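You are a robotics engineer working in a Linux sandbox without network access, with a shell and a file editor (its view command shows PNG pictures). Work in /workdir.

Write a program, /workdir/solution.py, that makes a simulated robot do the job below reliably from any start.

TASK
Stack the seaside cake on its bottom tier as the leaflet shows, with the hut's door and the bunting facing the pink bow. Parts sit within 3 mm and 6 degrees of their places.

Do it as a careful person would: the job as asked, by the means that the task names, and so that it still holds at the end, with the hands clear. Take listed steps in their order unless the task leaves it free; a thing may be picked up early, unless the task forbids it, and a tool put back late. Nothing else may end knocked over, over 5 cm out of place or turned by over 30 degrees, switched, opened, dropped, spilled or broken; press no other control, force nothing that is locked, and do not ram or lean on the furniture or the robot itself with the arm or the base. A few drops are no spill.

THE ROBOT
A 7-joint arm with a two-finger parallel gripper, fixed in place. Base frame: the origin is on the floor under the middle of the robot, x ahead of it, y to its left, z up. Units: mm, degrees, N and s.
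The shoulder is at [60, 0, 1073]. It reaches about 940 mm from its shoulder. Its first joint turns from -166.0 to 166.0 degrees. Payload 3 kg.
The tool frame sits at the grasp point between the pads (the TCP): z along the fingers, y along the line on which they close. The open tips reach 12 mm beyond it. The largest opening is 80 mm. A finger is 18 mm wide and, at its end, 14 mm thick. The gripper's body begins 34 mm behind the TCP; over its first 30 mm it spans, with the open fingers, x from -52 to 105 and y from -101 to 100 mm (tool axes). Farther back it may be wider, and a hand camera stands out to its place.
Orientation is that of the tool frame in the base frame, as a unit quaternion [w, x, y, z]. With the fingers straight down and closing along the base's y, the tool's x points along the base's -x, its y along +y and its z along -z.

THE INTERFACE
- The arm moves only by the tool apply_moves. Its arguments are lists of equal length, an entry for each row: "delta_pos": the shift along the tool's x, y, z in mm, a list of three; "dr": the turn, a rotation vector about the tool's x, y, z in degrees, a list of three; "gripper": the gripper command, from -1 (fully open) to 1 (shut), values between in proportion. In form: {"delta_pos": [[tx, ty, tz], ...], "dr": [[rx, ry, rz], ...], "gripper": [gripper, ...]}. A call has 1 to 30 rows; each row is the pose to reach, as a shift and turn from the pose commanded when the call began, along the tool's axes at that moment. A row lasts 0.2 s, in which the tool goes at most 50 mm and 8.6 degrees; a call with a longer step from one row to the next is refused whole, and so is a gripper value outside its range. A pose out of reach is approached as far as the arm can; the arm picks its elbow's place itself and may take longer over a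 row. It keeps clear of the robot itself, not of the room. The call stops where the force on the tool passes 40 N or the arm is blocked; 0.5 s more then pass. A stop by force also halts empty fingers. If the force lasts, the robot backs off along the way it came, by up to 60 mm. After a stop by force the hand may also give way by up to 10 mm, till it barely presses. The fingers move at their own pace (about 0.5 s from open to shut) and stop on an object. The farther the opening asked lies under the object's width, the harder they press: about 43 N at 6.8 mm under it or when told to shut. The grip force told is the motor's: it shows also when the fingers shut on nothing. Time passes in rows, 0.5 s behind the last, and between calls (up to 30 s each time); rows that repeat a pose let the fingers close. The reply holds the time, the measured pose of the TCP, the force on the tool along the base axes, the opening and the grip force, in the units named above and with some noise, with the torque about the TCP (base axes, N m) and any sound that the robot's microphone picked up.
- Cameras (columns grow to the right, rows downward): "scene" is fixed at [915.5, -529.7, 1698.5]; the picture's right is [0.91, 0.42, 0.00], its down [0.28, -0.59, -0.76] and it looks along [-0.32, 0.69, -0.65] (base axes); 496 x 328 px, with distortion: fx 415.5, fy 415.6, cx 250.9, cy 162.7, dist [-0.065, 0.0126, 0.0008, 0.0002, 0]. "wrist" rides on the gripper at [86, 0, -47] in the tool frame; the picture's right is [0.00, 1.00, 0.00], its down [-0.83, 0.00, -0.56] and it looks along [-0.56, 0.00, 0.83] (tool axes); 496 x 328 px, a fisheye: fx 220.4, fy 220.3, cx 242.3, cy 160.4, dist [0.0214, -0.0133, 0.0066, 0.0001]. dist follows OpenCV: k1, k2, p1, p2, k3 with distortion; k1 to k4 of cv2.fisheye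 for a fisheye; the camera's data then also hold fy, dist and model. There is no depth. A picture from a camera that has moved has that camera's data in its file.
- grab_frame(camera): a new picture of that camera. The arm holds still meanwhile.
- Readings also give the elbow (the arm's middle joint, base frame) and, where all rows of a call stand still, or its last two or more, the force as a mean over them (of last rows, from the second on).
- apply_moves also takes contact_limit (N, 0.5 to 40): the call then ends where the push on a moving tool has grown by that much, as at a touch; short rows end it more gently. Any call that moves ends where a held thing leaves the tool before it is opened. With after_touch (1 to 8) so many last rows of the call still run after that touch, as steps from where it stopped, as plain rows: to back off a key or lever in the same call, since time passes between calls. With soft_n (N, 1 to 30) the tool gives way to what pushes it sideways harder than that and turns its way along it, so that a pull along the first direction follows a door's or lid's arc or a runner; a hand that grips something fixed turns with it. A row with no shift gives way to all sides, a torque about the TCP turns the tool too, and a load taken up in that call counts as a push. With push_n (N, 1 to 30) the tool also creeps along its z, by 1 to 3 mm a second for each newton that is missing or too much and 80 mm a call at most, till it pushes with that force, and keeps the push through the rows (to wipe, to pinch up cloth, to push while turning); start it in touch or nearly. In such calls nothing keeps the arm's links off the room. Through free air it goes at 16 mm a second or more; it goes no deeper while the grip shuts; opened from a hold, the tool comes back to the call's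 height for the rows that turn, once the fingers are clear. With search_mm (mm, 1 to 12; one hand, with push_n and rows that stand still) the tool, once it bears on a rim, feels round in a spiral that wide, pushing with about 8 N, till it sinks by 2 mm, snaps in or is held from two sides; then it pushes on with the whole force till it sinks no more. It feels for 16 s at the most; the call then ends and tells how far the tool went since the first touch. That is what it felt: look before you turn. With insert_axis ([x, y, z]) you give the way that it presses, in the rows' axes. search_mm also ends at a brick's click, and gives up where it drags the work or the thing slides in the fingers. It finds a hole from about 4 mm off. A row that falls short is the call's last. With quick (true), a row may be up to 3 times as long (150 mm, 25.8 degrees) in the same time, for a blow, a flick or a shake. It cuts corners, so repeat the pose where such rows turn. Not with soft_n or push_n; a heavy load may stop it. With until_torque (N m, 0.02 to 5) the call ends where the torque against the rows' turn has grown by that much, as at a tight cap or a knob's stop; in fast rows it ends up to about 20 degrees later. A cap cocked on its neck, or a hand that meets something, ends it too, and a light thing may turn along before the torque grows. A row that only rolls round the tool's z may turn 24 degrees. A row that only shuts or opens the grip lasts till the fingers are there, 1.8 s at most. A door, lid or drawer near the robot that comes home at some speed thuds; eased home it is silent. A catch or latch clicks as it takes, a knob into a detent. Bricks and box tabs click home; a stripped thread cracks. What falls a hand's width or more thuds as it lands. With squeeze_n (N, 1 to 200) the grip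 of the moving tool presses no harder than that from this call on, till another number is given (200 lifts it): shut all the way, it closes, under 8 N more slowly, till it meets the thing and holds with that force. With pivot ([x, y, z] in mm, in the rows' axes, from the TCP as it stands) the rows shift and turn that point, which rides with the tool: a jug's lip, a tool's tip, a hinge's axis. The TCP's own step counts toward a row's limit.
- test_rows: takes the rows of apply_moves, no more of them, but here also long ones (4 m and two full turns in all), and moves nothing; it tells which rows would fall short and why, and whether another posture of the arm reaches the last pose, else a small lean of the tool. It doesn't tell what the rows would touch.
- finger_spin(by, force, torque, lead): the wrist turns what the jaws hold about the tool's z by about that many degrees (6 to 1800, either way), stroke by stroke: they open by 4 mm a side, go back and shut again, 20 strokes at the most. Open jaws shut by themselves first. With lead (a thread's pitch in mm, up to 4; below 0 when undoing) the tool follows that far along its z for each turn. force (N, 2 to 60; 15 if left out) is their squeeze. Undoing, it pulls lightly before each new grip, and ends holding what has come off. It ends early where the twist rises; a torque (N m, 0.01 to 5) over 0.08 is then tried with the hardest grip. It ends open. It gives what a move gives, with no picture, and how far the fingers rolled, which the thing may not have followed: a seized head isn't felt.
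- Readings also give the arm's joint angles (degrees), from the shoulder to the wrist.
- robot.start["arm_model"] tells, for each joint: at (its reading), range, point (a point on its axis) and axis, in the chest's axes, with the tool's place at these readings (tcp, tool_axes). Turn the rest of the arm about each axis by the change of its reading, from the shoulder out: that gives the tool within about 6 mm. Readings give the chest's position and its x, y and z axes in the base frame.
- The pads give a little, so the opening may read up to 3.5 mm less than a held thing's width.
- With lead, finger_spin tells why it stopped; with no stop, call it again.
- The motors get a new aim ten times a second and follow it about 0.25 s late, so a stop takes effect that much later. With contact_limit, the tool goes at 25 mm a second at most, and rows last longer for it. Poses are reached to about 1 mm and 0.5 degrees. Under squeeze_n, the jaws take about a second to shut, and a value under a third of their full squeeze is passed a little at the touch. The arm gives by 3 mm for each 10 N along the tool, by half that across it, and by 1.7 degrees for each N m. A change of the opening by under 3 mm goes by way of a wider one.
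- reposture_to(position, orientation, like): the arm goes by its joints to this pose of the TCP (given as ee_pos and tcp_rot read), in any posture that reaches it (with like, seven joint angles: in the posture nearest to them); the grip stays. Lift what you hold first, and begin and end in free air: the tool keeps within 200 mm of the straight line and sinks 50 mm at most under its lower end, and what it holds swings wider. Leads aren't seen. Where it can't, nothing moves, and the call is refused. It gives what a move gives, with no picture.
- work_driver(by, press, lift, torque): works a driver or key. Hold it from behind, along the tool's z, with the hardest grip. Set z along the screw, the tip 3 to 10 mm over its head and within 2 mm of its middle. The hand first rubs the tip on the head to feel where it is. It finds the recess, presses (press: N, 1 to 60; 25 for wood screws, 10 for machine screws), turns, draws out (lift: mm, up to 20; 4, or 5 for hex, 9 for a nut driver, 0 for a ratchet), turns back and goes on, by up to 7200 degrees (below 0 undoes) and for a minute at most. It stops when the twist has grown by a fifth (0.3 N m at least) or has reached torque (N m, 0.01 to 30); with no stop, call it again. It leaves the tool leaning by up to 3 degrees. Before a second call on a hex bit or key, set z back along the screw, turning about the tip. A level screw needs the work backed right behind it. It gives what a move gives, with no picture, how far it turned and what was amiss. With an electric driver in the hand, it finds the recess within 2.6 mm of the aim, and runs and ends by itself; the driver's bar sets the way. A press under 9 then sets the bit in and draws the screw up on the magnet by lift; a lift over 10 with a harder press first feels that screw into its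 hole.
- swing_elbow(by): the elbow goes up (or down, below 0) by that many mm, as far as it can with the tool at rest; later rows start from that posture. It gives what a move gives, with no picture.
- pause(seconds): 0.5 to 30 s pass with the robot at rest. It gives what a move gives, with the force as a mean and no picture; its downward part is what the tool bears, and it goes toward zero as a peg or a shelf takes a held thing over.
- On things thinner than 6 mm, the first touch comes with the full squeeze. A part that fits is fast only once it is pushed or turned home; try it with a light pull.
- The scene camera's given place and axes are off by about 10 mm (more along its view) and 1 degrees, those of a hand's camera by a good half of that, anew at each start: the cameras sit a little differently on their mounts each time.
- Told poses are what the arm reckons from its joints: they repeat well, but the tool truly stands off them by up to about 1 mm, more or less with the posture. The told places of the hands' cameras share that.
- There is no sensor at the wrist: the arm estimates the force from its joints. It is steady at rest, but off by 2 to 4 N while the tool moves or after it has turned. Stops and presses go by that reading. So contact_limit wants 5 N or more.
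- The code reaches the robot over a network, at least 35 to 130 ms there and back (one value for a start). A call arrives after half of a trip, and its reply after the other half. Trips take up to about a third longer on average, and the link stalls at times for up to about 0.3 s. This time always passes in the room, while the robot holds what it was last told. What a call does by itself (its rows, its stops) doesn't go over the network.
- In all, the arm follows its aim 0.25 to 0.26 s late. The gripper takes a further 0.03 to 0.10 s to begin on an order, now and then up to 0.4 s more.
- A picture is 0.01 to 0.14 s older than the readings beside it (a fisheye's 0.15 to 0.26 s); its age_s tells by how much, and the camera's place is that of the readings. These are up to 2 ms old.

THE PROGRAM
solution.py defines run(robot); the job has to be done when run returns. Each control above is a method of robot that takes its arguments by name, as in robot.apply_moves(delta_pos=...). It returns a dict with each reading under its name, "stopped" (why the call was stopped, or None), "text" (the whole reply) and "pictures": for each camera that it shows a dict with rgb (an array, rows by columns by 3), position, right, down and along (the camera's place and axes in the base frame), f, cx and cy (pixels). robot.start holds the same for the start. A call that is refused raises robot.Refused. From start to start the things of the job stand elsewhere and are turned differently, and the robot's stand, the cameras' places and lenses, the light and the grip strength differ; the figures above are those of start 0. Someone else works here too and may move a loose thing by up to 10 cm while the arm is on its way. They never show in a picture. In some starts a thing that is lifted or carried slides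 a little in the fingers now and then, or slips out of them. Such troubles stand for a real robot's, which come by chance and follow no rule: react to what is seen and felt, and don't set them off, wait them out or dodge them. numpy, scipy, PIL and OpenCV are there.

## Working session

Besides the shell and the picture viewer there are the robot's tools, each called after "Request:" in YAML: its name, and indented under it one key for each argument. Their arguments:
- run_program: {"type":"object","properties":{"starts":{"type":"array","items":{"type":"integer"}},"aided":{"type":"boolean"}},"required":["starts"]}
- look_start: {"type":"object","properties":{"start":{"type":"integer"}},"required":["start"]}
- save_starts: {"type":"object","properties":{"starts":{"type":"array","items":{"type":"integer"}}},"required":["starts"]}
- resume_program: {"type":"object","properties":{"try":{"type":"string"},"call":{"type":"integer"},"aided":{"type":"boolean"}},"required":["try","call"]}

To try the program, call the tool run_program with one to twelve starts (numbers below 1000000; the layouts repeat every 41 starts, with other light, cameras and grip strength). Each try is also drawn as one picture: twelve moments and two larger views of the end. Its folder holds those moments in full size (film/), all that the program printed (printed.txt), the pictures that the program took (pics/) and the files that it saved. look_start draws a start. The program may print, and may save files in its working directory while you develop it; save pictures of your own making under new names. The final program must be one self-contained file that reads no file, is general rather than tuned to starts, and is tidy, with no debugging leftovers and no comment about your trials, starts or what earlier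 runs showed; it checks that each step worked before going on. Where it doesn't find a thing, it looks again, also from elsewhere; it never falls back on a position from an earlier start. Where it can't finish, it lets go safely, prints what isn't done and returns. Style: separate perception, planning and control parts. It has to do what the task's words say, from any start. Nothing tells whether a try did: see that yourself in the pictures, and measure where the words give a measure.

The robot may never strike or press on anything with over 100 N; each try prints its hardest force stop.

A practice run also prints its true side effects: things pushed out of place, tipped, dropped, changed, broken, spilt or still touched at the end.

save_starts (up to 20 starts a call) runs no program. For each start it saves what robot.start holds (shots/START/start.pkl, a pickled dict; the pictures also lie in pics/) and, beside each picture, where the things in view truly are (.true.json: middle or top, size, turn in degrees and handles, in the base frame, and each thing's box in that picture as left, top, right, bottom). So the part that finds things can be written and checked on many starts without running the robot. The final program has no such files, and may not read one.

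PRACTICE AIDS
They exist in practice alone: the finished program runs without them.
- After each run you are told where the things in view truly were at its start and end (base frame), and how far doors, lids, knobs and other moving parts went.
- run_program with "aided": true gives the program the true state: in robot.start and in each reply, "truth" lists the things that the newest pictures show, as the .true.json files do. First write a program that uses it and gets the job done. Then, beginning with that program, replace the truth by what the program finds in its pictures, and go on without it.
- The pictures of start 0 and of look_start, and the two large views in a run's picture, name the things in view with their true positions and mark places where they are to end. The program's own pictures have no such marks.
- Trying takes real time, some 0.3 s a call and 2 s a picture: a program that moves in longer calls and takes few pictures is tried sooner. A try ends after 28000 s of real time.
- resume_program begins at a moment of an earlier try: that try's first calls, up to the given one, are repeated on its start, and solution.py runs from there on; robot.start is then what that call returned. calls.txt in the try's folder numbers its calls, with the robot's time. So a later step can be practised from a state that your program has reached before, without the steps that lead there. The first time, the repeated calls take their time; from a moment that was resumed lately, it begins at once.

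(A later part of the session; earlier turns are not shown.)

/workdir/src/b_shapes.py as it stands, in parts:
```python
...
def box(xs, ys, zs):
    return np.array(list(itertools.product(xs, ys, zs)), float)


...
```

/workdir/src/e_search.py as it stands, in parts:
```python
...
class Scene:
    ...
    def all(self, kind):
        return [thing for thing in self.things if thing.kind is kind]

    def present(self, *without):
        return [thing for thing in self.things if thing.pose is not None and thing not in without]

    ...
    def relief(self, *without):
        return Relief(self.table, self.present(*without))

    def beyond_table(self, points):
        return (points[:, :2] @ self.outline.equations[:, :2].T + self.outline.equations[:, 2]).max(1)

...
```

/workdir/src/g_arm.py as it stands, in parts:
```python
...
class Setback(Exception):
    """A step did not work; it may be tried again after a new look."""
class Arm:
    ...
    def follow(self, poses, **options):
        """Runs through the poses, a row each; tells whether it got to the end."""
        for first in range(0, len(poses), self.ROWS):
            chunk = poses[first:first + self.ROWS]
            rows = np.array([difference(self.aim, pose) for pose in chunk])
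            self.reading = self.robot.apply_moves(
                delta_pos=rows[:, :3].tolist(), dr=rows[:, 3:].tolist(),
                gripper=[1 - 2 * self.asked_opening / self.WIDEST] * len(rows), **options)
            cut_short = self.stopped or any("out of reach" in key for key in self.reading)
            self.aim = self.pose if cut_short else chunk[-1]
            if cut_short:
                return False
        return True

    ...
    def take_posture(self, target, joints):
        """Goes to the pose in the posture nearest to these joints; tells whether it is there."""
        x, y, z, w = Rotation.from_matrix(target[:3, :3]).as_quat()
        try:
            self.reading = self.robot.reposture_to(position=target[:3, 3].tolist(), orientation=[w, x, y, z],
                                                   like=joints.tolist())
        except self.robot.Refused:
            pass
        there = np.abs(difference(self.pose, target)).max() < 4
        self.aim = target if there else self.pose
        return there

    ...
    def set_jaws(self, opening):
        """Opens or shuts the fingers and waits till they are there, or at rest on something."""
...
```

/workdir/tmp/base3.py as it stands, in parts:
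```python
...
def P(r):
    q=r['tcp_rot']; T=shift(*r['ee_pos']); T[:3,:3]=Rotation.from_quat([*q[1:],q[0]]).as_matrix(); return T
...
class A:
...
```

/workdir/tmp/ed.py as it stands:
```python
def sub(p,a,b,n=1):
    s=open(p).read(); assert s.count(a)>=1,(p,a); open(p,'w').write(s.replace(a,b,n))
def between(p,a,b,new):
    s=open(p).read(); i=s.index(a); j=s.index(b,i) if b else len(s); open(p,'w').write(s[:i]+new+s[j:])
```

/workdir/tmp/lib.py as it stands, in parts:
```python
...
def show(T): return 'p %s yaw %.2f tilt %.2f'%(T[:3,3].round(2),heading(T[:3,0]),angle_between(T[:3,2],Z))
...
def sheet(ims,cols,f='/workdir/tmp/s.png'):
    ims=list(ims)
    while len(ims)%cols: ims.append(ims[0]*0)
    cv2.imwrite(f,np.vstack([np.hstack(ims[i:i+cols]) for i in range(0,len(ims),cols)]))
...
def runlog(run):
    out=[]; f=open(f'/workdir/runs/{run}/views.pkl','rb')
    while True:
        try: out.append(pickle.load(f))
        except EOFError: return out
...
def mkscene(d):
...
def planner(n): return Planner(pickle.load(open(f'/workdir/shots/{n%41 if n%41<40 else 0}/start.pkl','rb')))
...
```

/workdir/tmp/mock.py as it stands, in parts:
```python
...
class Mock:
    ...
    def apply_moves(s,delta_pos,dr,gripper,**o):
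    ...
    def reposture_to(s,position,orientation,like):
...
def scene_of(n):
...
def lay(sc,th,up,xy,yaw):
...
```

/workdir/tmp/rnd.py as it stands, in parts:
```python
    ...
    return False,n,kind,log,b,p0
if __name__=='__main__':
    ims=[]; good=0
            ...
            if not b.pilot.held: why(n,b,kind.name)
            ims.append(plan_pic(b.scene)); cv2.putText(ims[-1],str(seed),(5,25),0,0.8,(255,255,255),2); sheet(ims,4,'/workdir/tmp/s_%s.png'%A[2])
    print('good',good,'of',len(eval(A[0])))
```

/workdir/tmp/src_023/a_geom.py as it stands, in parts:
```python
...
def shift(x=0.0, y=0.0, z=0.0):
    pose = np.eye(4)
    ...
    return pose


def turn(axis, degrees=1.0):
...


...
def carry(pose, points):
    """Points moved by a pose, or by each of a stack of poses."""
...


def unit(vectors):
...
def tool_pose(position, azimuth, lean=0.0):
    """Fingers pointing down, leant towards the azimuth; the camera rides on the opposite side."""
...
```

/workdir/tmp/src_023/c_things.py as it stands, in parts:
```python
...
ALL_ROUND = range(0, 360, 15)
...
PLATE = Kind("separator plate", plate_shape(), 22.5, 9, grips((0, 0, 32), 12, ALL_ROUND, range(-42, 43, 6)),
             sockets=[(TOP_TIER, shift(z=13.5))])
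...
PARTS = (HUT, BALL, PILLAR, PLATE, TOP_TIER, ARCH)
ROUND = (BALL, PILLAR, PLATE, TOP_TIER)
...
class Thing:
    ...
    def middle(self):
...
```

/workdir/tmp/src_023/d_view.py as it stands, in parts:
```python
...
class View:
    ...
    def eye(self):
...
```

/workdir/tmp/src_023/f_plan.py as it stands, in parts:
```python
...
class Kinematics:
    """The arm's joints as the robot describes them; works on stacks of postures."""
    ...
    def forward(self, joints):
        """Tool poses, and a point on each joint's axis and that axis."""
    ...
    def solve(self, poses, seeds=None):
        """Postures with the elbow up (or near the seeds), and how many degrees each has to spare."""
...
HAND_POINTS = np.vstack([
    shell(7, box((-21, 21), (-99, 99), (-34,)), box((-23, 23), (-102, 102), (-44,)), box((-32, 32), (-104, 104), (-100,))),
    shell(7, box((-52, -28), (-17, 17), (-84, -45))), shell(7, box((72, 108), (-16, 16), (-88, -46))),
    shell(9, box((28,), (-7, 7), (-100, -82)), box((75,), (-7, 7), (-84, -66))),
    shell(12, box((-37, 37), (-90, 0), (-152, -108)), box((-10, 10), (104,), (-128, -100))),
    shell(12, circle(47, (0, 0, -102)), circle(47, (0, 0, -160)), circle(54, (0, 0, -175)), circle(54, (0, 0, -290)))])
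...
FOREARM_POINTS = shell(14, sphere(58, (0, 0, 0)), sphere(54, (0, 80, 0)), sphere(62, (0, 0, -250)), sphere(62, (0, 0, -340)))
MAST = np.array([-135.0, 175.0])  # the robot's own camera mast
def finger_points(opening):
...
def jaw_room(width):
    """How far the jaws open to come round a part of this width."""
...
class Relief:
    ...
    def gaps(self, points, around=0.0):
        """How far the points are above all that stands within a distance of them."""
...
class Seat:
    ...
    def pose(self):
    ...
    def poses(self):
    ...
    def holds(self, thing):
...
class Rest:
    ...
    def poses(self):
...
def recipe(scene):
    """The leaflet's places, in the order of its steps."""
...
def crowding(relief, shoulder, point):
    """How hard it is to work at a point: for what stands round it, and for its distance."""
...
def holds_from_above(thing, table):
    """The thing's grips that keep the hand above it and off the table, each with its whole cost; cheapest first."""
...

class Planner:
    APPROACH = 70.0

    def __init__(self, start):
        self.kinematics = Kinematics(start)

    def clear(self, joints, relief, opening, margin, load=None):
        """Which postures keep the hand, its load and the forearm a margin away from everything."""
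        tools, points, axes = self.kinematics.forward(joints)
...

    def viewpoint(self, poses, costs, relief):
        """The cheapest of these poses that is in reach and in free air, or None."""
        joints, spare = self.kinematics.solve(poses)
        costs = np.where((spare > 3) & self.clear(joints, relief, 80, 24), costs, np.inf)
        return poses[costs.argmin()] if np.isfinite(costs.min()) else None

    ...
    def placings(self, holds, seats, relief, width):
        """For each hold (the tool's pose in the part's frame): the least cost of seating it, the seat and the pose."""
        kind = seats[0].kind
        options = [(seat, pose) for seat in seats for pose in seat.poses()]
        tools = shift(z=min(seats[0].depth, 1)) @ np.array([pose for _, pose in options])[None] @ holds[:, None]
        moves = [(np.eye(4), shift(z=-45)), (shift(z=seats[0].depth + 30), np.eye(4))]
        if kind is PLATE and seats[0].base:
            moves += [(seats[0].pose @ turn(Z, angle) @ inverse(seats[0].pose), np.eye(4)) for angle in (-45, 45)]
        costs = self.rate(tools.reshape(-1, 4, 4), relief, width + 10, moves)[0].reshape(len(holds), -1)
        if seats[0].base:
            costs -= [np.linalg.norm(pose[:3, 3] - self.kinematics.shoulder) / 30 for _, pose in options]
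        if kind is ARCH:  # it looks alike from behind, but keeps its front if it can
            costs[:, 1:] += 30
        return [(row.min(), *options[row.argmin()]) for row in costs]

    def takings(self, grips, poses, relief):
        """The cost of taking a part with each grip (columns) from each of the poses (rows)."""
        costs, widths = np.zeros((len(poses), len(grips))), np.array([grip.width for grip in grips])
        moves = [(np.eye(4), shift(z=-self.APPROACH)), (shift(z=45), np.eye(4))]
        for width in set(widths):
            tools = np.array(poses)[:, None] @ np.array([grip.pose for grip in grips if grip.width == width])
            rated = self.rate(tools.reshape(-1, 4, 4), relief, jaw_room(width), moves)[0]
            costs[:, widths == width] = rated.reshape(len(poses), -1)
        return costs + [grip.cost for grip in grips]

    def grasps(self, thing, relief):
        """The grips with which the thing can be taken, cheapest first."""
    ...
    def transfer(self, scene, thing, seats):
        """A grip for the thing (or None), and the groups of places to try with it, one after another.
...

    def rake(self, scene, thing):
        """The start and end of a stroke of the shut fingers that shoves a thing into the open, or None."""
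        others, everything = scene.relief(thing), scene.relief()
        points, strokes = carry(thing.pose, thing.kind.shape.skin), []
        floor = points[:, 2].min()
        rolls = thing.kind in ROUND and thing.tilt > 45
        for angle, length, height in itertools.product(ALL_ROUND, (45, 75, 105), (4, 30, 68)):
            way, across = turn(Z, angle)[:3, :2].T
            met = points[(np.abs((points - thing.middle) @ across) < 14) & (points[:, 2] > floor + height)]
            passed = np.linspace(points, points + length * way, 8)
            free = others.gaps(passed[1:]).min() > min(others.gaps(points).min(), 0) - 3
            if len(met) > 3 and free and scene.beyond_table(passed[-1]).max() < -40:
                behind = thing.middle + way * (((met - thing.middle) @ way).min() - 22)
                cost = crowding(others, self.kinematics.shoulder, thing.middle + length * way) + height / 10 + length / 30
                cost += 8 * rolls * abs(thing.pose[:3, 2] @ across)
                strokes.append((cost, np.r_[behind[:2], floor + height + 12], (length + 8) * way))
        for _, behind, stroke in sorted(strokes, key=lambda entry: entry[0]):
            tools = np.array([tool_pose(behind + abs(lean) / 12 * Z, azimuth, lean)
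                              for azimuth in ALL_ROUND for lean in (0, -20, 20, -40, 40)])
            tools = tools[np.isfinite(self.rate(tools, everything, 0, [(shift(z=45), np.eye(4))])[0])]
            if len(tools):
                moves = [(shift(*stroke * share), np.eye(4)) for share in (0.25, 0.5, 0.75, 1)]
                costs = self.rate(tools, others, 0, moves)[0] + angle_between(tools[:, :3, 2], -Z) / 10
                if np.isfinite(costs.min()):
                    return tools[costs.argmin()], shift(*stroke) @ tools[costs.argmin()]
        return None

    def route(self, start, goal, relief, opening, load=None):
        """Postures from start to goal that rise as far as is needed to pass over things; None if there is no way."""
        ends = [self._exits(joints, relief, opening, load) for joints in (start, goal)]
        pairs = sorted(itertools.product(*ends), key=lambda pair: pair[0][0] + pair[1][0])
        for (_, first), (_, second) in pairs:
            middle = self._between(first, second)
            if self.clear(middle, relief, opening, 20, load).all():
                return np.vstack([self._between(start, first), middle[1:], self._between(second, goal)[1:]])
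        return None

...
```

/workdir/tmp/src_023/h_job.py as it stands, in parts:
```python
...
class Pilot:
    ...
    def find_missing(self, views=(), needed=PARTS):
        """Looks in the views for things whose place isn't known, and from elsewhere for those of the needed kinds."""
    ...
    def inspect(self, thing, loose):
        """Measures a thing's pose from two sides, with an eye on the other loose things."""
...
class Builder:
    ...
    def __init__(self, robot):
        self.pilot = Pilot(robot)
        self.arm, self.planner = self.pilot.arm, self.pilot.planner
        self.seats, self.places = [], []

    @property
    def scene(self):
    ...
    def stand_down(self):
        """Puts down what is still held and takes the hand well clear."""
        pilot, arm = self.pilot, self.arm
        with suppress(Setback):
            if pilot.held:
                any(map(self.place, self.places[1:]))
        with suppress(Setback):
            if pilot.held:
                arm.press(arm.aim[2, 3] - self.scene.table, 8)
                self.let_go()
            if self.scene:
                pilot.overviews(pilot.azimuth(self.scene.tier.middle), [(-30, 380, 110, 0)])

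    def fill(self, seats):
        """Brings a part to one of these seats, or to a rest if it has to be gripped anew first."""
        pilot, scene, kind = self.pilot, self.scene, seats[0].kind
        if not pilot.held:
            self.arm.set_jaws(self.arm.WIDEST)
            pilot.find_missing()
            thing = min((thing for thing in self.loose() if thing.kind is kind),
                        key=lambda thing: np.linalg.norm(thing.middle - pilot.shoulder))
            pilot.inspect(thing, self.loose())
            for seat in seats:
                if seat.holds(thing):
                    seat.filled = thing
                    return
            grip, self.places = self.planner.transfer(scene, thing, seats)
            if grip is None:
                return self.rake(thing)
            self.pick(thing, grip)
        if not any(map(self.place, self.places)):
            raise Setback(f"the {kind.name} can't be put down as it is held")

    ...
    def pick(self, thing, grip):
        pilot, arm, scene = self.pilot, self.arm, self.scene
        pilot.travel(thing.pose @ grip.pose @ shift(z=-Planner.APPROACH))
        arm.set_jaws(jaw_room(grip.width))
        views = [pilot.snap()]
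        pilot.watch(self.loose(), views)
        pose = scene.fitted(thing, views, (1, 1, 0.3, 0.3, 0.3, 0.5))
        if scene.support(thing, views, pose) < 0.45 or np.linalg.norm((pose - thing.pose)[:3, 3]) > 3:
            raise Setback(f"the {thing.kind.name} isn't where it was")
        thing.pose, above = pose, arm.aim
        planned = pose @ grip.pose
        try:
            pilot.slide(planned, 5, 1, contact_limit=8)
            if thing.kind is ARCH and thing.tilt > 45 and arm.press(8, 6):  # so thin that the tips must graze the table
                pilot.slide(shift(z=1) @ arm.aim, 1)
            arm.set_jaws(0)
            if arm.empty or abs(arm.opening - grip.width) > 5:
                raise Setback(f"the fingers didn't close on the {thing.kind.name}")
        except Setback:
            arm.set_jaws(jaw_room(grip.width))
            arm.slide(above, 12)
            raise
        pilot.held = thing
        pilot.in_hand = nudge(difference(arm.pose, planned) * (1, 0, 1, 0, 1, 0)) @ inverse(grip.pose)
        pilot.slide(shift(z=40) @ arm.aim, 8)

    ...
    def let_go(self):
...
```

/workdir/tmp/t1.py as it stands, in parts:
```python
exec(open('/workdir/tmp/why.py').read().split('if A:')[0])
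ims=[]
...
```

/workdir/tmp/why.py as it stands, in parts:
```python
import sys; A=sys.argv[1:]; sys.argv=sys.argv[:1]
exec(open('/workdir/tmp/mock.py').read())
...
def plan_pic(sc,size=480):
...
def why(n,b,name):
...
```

```bash
cd /workdir; cat > tmp/e1.py <<'E'
exec(open('/workdir/tmp/ed.py').read())
p='/workdir/src/f_plan.py'
between(p,'class Planner:','    def viewpoint','''def keeps_off(frames, body, relief, margin):
    """At which of the frames the body's points stay a margin away from everything."""
    free = np.ones(len(frames), bool)
    for stride in (45, 9, 1):
        free[free] = relief.gaps(carry(frames[free], body[::stride]), max(margin, 4)).min(1, initial=np.inf) > margin
    return free


def hand_clear(tools, relief, opening, margin):
    free = keeps_off(tools, finger_points(opening), relief, margin / 2 if margin < 20 else margin)
    free[free] = keeps_off(tools[free], HAND_POINTS, relief, margin)
    return free


def shoves(scene, thing, relief):
    """Shifts along which the thing can slide on the table without meeting anything."""
    points, found = carry(thing.pose, thing.kind.shape.skin), []
    for angle, length in itertools.product(ALL_ROUND, (20, 40, 70, 105)):
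        shove = length * turn(Z, angle)[:3, 0]
        passed = np.linspace(points, points + shove, 8)
        if relief.gaps(passed[1:]).min() > min(relief.gaps(points).min(), 0) - 3 \\
                and scene.beyond_table(passed[-1]).max() < -40:
            found.append(shove)
    return found


def pushers(thing, shove):
    """Poses from which the shut fingers can give the thing that shove, and how unwelcome each is."""
    points, way = carry(thing.pose, thing.kind.shape.skin) - thing.middle, unit(shove)
    across, floor, starts, costs = np.cross(Z, way), points[:, 2].min(), [], []
    for height, aside in itertools.product((4, 14, 30, 68), np.array([0, -0.3, 0.3, -0.6, 0.6]) * thing.kind.shape.radius):
        met = points[(np.abs(points @ across - aside) < 10) & (points[:, 2] > floor + height + 3)]
        if len(met) > 3:
            starts.append(thing.middle + ((met @ way).min() - 19) * way + aside * across + (floor + height + 12) * Z)
            costs.append(height / 10 + abs(aside) / 3)
    attitudes = box(ALL_ROUND, range(-60, 61, 15), (0, -15, 15))
    tools = np.array([tool_pose((0, 0, (abs(lean) + 2 * abs(roll)) / 12), azimuth, lean) @ turn(X, roll)
                      for azimuth, lean, roll in attitudes])
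    tools = np.array([shift(*start) @ tools for start in starts]).reshape(-1, 4, 4)
    return tools, np.add.outer(costs, np.abs(attitudes[:, 1:]).sum(1) / 10).ravel()


class Planner:
    APPROACH = 70.0

    def __init__(self, start):
        self.kinematics = Kinematics(start)

    def clear(self, joints, relief, opening, margin, load=None):
        """Which postures keep the hand, its load and the forearm a margin away from everything."""
        tools, points, axes = self.kinematics.forward(joints)
        forearms = np.tile(np.eye(4), (len(joints), 1, 1))
        forearms[:, :3] = np.stack([np.cross(axes[:, 5], axes[:, 4]), axes[:, 5], axes[:, 4], points[:, 4]], -1)
        free = hand_clear(tools, relief, opening, margin) & keeps_off(forearms, FOREARM_POINTS, relief, max(margin, 12))
        for body in (carry(tools, HAND_POINTS[::40]), np.linspace(points[:, 3], points[:, 4], 8, axis=1)):
            free &= np.linalg.norm(body[..., :2] - MAST, axis=-1).min(1) > 90
        return free if load is None else free & keeps_off(tools, load, relief, margin)

    def rate(self, poses, relief, opening, moves=()):
        """A cost for working at each pose; infinite where it can't be done.

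        moves: pairs of a motion in the base frame and one in the tool's that must be possible from there too.
        """
        costs, live = np.full(len(poses), np.inf), np.flatnonzero(hand_clear(poses, relief, opening, 4))
        if not len(live):
            return costs
        joints, spare = self.kinematics.solve(poses[live])
        for before, after in [(np.eye(4), np.eye(4)), *moves]:
            live, joints, spare = live[spare > 0], joints[spare > 0], spare[spare > 0]
            if not len(live):
                return costs
            moved, left = self.kinematics.solve(before @ poses[live] @ after, joints)
            spare = np.where(self.clear(moved, relief, opening, 4), np.minimum(spare, left), -90)
        tight = sum(~self.clear(joints, relief, opening, margin) * 1.5 for margin in (8, 14))
        costs[live] = np.where(spare > 0, tight + np.maximum(0, 20 - spare) / 8, np.inf)
        return costs

''')
sub(p,'width + 10, moves)[0].reshape','width + 10, moves).reshape')
sub(p,'jaw_room(width), moves)[0]','jaw_room(width), moves)')
between(p,'    def rake(self','    def route','''    def rake(self, scene, thing):
        """The start and end of a stroke of the shut fingers that shoves a thing into the open, or None."""
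        others, everything = scene.relief(thing), scene.relief()
        options, probes = shoves(scene, thing, others), holds_from_above(thing, scene.table)[:200:4]
        if not options or carry(thing.pose, thing.kind.shape.corners)[:, 2].min() > scene.table + 60:
            return None
        rolls = thing.kind in ROUND and thing.tilt > 45
        costs = np.minimum(self.takings(probes, [shift(*shove) @ thing.pose for shove in options], others).min(1), 25)
        costs += [crowding(others, self.kinematics.shoulder, thing.middle + shove) + np.linalg.norm(shove) / 30
                  + 8 * rolls * np.linalg.norm(np.cross(thing.pose[:3, 2], unit(shove))) for shove in options]
        for shove in np.array(options)[np.argsort(costs)]:
            (tools, costs), stroke = pushers(thing, shove), shove + 7 * unit(shove)
            usable = hand_clear(shift(*stroke) @ tools, others, 0, 4)
            tools, costs = tools[usable], costs[usable]
            costs += self.rate(tools, everything, 0, [(shift(z=45), np.eye(4))])
            tools, costs = tools[np.isfinite(costs)], costs[np.isfinite(costs)]
            moves = [(shift(*stroke * share), np.eye(4)) for share in (0.25, 0.5, 0.75, 1)]
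            costs += self.rate(tools, others, 0, [*moves, (shift(*stroke + 45 * Z), np.eye(4))])
            if np.isfinite(costs).any():
                return tools[costs.argmin()], shift(*stroke) @ tools[costs.argmin()]
        return None

''')
E
python3 tmp/e1.py
cat > tmp/v3.py <<'E'
exec(open('/workdir/tmp/lib.py').read())
for run,i,name in (('023_start135',32,'beach ball'),('023_start135',113,'cake pillar'),('023_start41',66,'cake pillar')):
    d=runlog(run)[i]; sc=mkscene(d); P=planner(int(run.split('start')[1]))
    sc.things=[t for t in sc.things if not t.kind.name.startswith('junk')]
    th=max((t for t in sc.present() if t.kind.name==name),key=lambda t:t.tilt); rel=sc.relief(th)
    for k in range(4):
        t0=time.time(); g=P.grasps(th,rel); print(name,th.middle.round(),'grasps',len(g),end=' ')
        if g: print(); break
        r=P.rake(sc,th); print(r and (show(r[0]),(r[1]-r[0])[:3,3].round()),'%.1fs'%(time.time()-t0))
        if not r: break
        s=(r[1]-r[0])[:3,3]; th.pose=shift(*(s-7*unit(s)))@th.pose
E
OMP_NUM_THREADS=1 python3 tmp/v3.py
```

```text
beach ball [554. 379. 754.] grasps 0 ('p [529.27 412.81 767.58] yaw 30.00 tilt 165.00', array([ 33., -33.,   0.])) 6.9s
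beach ball [582. 351. 754.] grasps 0 ('p [557.55 384.52 765.08] yaw 30.00 tilt 180.00', array([ 79., -79.,   0.])) 3.0s
beach ball [656. 276. 754.] grasps 182 
cake pillar [468. 427. 753.] grasps 0 ('p [390.38 427.42 768.96] yaw 90.00 tilt 158.91', array([27.,  0.,  0.])) 1.0s
cake pillar [488. 427. 753.] grasps 0 ('p [410.38 427.42 768.96] yaw -90.00 tilt 158.91', array([27.,  0.,  0.])) 0.6s
cake pillar [508. 427. 753.] grasps 0 ('p [431.42 445.14 768.96] yaw 135.00 tilt 158.91', array([47.,  0.,  0.])) 1.0s
cake pillar [548. 427. 753.] grasps 0 ('p [623.36 409.69 765.21] yaw -90.00 tilt 180.00', array([-47.,   0.,   0.])) 2.2s
cake pillar [336. 439. 777.] grasps 0 None 6.7s
```

```bash
cd /workdir; cat > tmp/rnd2.py <<'E'
import sys; A=sys.argv[1:]; sys.argv=sys.argv[:1]
exec(open('/workdir/tmp/why.py').read().replace('A=sys.argv[1:]; ','').split('\nif A:')[0])
def setup(seed,kinds):
    rng=np.random.default_rng(seed); n=int(rng.integers(40)); kind=KINDS[kinds[seed%len(kinds)]]; sc=scene_of(n); seats=recipe(sc)
    idx=[i for i,s in enumerate(seats) if s.kind is kind]; k=idx[int(rng.integers(len(idx)))]; used=[]
    for s in seats[:k]:
        t=[t for t in sc.all(s.kind) if t not in used][0]; used.append(t); t.pose=s.pose; s.filled=t
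    th=[t for t in sc.all(kind) if t not in used][0]; rel=sc.relief(th); m=th.middle.copy()
    while True:
        u=rng.uniform(); a=rng.uniform(0,6.3); xy=(m*(1-u)+sc.tier.middle*u)[:2]+rng.uniform(10,110)*np.array([np.cos(a),np.sin(a)])
        lay(sc,th,kind.lying[int(rng.integers(min(4,len(kind.lying))))] if kind.lying else Z,xy,rng.uniform(0,360))
        P=carry(th.pose,np.vstack([kind.shape.skin,kind.shape.corners])); P[:,2]=sc.table
        if rel.gaps(P,2).min()>-1 and sc.beyond_table(P).max()<0: break
    return n,sc,th,[s for s in seats if s.kind is kind and not s.filled],[t for t in sc.things if t not in used and t is not th and t.kind in PARTS]
if __name__=='__main__':
    ims=[]; C=Counter()
    for seed in eval(A[0]):
        n,sc,th,seats,loose=setup(seed,A[1].split(',')); P=planner(n); log=[]; t0=time.time(); pic=plan_pic(sc,400); res='loop'
        for k in range(6):
            g,pl=P.transfer(sc,th,seats)
            if g: res='ok'; log.append('seat' if pl[0] is seats else 'park'); break
            has=bool(P.grasps(th,sc.relief(th)))
            if k==0:
                bl=[t.kind.name for t in loose if np.linalg.norm(t.middle-th.middle)<220 and P.grasps(th,sc.relief(th,t))] if not has else ['HASGRASP']; log.append(bl)
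            r=P.rake(sc,th)
            if not r: res='stuck'; break
            s=(r[1]-r[0])[:3,3]; th.pose=shift(*(s-7*unit(s)))@th.pose; log.append('rake%.0f'%(np.linalg.norm(s)-7))
        C[th.kind.name,res]+=1
        if len(log)>1 or res!='ok': print(seed,'L%d'%n,th.kind.name,res,log,'%.0fs'%(time.time()-t0),flush=True)
        if res!='ok' and len(ims)<12: cv2.putText(pic,str(seed),(5,25),0,0.8,(255,255,255),2); ims.append(pic); sheet(ims,4,'/workdir/tmp/s_%s.png'%A[2])
    print(sorted(C.items()))
E
export OMP_NUM_THREADS=1
(timeout 560 python3 tmp/rnd2.py "range(0,45)" "cake pillar" a > tmp/ra.txt 2>&1 &) ; timeout 560 python3 tmp/rnd2.py "range(100,148)" "beach hut,beach ball,top tier,bunting arch" b > tmp/rb.txt 2>&1; sleep 5; cat tmp/ra.txt tmp/rb.txt
```

```text
0 L34 cake pillar loop [[], 'rake40', 'rake20', 'rake20', 'rake20', 'rake20', 'rake40'] 38s
3 L32 cake pillar stuck [['cake pillar'], 'rake20', 'rake20', 'rake20'] 15s
5 L26 cake pillar ok [[], 'rake70', 'seat'] 4s
6 L17 cake pillar ok [['cake pillar'], 'rake70', 'rake40', 'seat'] 8s
7 L37 cake pillar ok [[], 'rake105', 'park'] 8s
8 L28 cake pillar ok [[], 'rake20', 'seat'] 5s
9 L16 cake pillar loop [[], 'rake20', 'rake20', 'rake20', 'rake20', 'rake20', 'rake20'] 9s
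13 L35 cake pillar ok [[], 'rake70', 'park'] 4s
14 L6 cake pillar loop [[], 'rake20', 'rake20', 'rake20', 'rake20', 'rake20', 'rake20'] 9s
16 L21 cake pillar ok [[], 'rake70', 'rake40', 'seat'] 9s
17 L29 cake pillar ok [[], 'rake105', 'seat'] 5s
19 L23 cake pillar stuck [[], 'rake20'] 6s
20 L35 cake pillar ok [['separator plate'], 'rake40', 'seat'] 5s
21 L12 cake pillar ok [[], 'rake70', 'seat'] 6s
24 L15 cake pillar loop [['cake pillar'], 'rake20', 'rake20', 'rake20', 'rake20', 'rake20', 'rake20'] 15s
25 L20 cake pillar ok [[], 'rake105', 'seat'] 5s
26 L34 cake pillar stuck [[], 'rake20', 'rake20', 'rake20', 'rake20'] 24s
27 L0 cake pillar ok [[], 'rake20', 'seat'] 6s
28 L26 cake pillar ok [[], 'rake105', 'park'] 6s
30 L4 cake pillar stuck [[], 'rake20', 'rake20', 'rake20'] 13s
32 L35 cake pillar loop [[], 'rake20', 'rake20', 'rake20', 'rake20', 'rake20', 'rake20'] 18s
36 L15 cake pillar ok [[], 'rake105', 'seat'] 5s
39 L39 cake pillar ok [['separator plate'], 'rake105', 'seat'] 8s
40 L22 cake pillar ok [['separator plate'], 'rake105', 'seat'] 6s
41 L26 cake pillar stuck [[], 'rake20', 'rake40', 'rake20'] 19s
42 L3 cake pillar loop [[], 'rake20', 'rake20', 'rake20', 'rake20', 'rake20', 'rake20'] 10s
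44 L26 cake pillar ok [[], 'rake70', 'seat'] 6s
[(('cake pillar', 'loop'), 6), (('cake pillar', 'ok'), 34), (('cake pillar', 'stuck'), 5)]
103 L22 bunting arch stuck [[]] 3s
104 L28 beach hut loop [['bunting arch'], 'rake20', 'rake20', 'rake20', 'rake20', 'rake20', 'rake20'] 46s
107 L4 bunting arch stuck [[]] 3s
108 L0 beach hut ok [[], 'rake20', 'rake40', 'rake20', 'park'] 19s
109 L22 beach ball stuck [[]] 5s
111 L18 bunting arch stuck [[]] 2s
112 L7 beach hut ok [[], 'rake105', 'park'] 13s
114 L6 top tier ok [[], 'rake105', 'seat'] 12s
115 L25 bunting arch stuck [[]] 3s
119 L17 bunting arch stuck [['HASGRASP']] 5s
120 L12 beach hut ok [[], 'rake40', 'park'] 11s
123 L0 bunting arch stuck [[]] 3s
125 L18 beach ball stuck [['top tier', 'bunting arch'], 'rake20', 'rake20'] 36s
127 L20 bunting arch stuck [[]] 3s
128 L28 beach hut ok [['top tier'], 'rake105', 'park'] 11s
131 L18 bunting arch stuck [[]] 3s
135 L19 bunting arch stuck [['HASGRASP']] 7s
139 L17 bunting arch stuck [[]] 3s
143 L36 bunting arch stuck [[]] 3s
145 L20 beach ball ok [[], 'rake40', 'park'] 10s
147 L2 bunting arch stuck [['HASGRASP']] 5s
[(('beach ball', 'ok'), 10), (('beach ball', 'stuck'), 2), (('beach hut', 'loop'), 1), (('beach hut', 'ok'), 11), (('bunting arch', 'stuck'), 12), (('top tier', 'ok'), 12)]
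```

View /workdir/tmp/s_a.png

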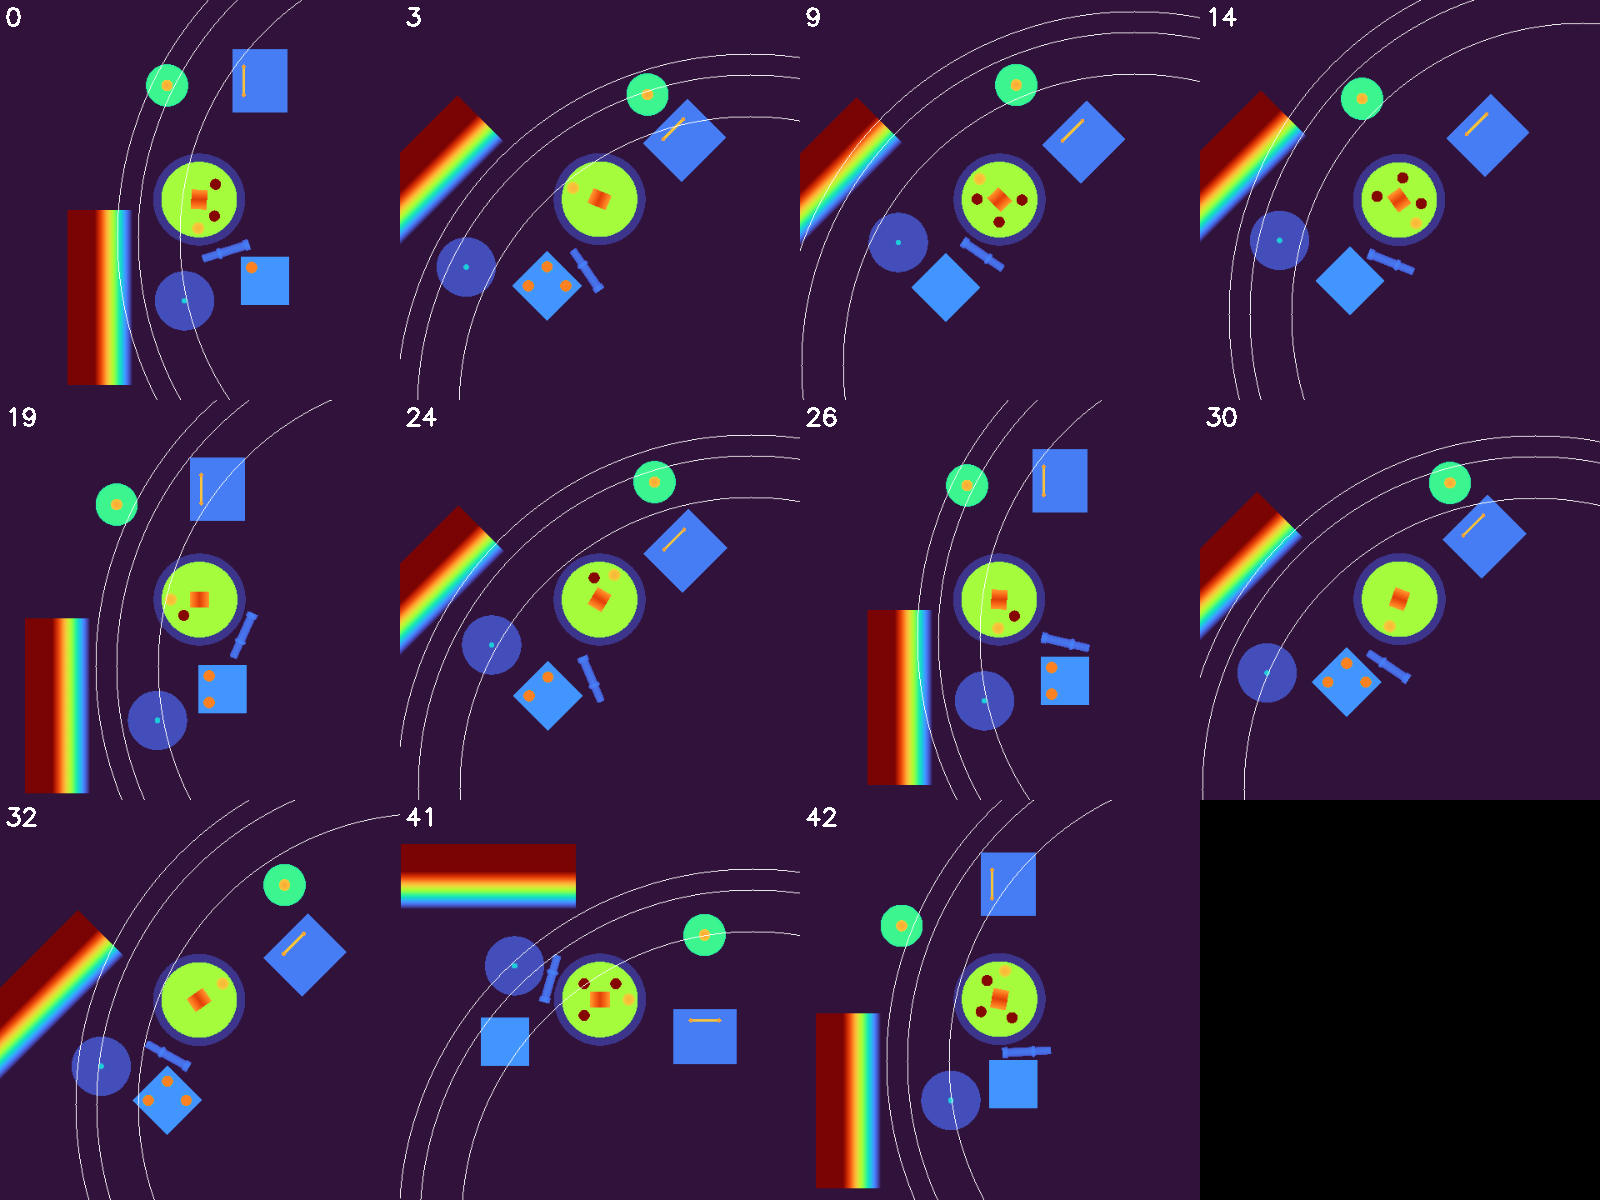

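View /workdir/tmp/s_b.png

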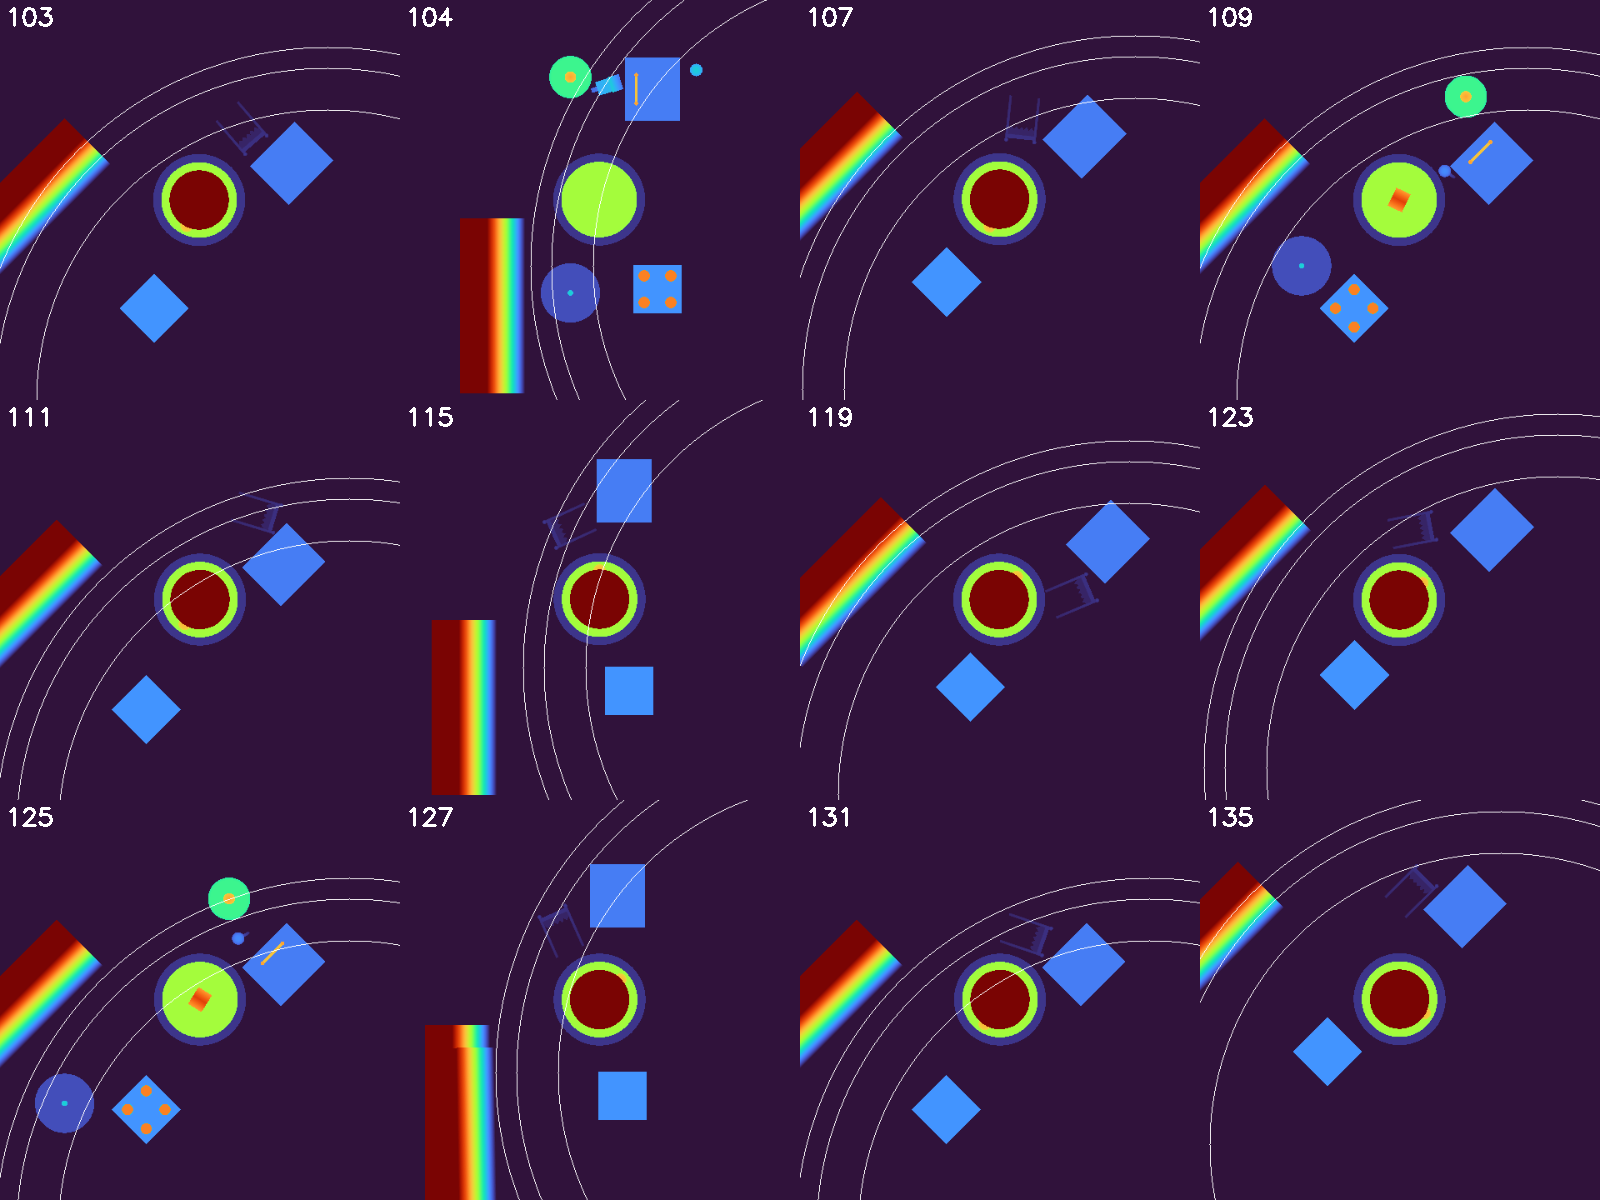

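```bash
cd /workdir; cat > tmp/e1.py <<'E'
exec(open('/workdir/tmp/ed.py').read())
p='/workdir/src/g_arm.py'
sub(p,'''            self.reading = self.robot.apply_moves(
                delta_pos=rows[:, :3].tolist(), dr=rows[:, 3:].tolist(),
                gripper=[1 - 2 * self.asked_opening / self.WIDEST] * len(rows), **options)
''','''            try:
                self.reading = self.robot.apply_moves(
                    delta_pos=rows[:, :3].tolist(), dr=rows[:, 3:].tolist(),
                    gripper=[1 - 2 * self.asked_opening / self.WIDEST] * len(rows), **options)
            except self.robot.Refused as refusal:
                raise Setback(f"a move was refused: {refusal}") from refusal
''')
sub(p,'''        try:
            self.reading = self.robot.reposture_to(position=target[:3, 3].tolist(), orientation=[w, x, y, z],
                                                   like=joints.tolist())
        except self.robot.Refused:
            pass
''','''        with suppress(self.robot.Refused):
            self.reading = self.robot.reposture_to(position=target[:3, 3].tolist(), orientation=[w, x, y, z],
                                                   like=joints.tolist())
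''')
p='/workdir/src/h_job.py'
sub(p,'''        self.seats, self.places = [], []
''','''        self.seats, self.places = [], []
        self.turns, self.pressed_home = Counter(), set()
''')
between(p,'    def fill(self','            grip, self.places','''    def next_part(self, kind):
        """The loose part to take next: one that has strayed, else the nearest; one that gives trouble has to wait."""
        def order(thing):
            tidy = thing.tilt < 10 and thing.pose[2, 3] < self.scene.table + 10
            return self.turns[thing] // 3, tidy, np.linalg.norm(thing.middle - self.pilot.shoulder)

        thing = min((thing for thing in self.loose() if thing.kind is kind), key=order)
        self.turns[thing] += 1
        return thing

    def fill(self, seats):
        """Brings a part to one of these seats, or to a rest if it has to be gripped anew first."""
        pilot, scene, kind = self.pilot, self.scene, seats[0].kind
        if not pilot.held:
            self.arm.set_jaws(self.arm.WIDEST)
            pilot.find_missing()
            thing = self.next_part(kind)
            pilot.inspect(thing, self.loose())
            for seat in seats:  # whether the plate's hidden pegs are in can't be seen, only felt
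                if seat.holds(thing) and (kind is not PLATE or thing in self.pressed_home):
                    seat.filled = thing
                    return
''')
sub(p,'''        pilot.held = thing
''','''        pilot.held = thing
        self.pressed_home.discard(thing)
''')
sub(p,'''                self.let_go()
                if seat.base:
''','''                self.let_go()
                if seat.base:
                    self.pressed_home.add(thing)
''')
E
python3 tmp/e1.py; ./mk.sh
```

```text
1944 /workdir/solution.py
```

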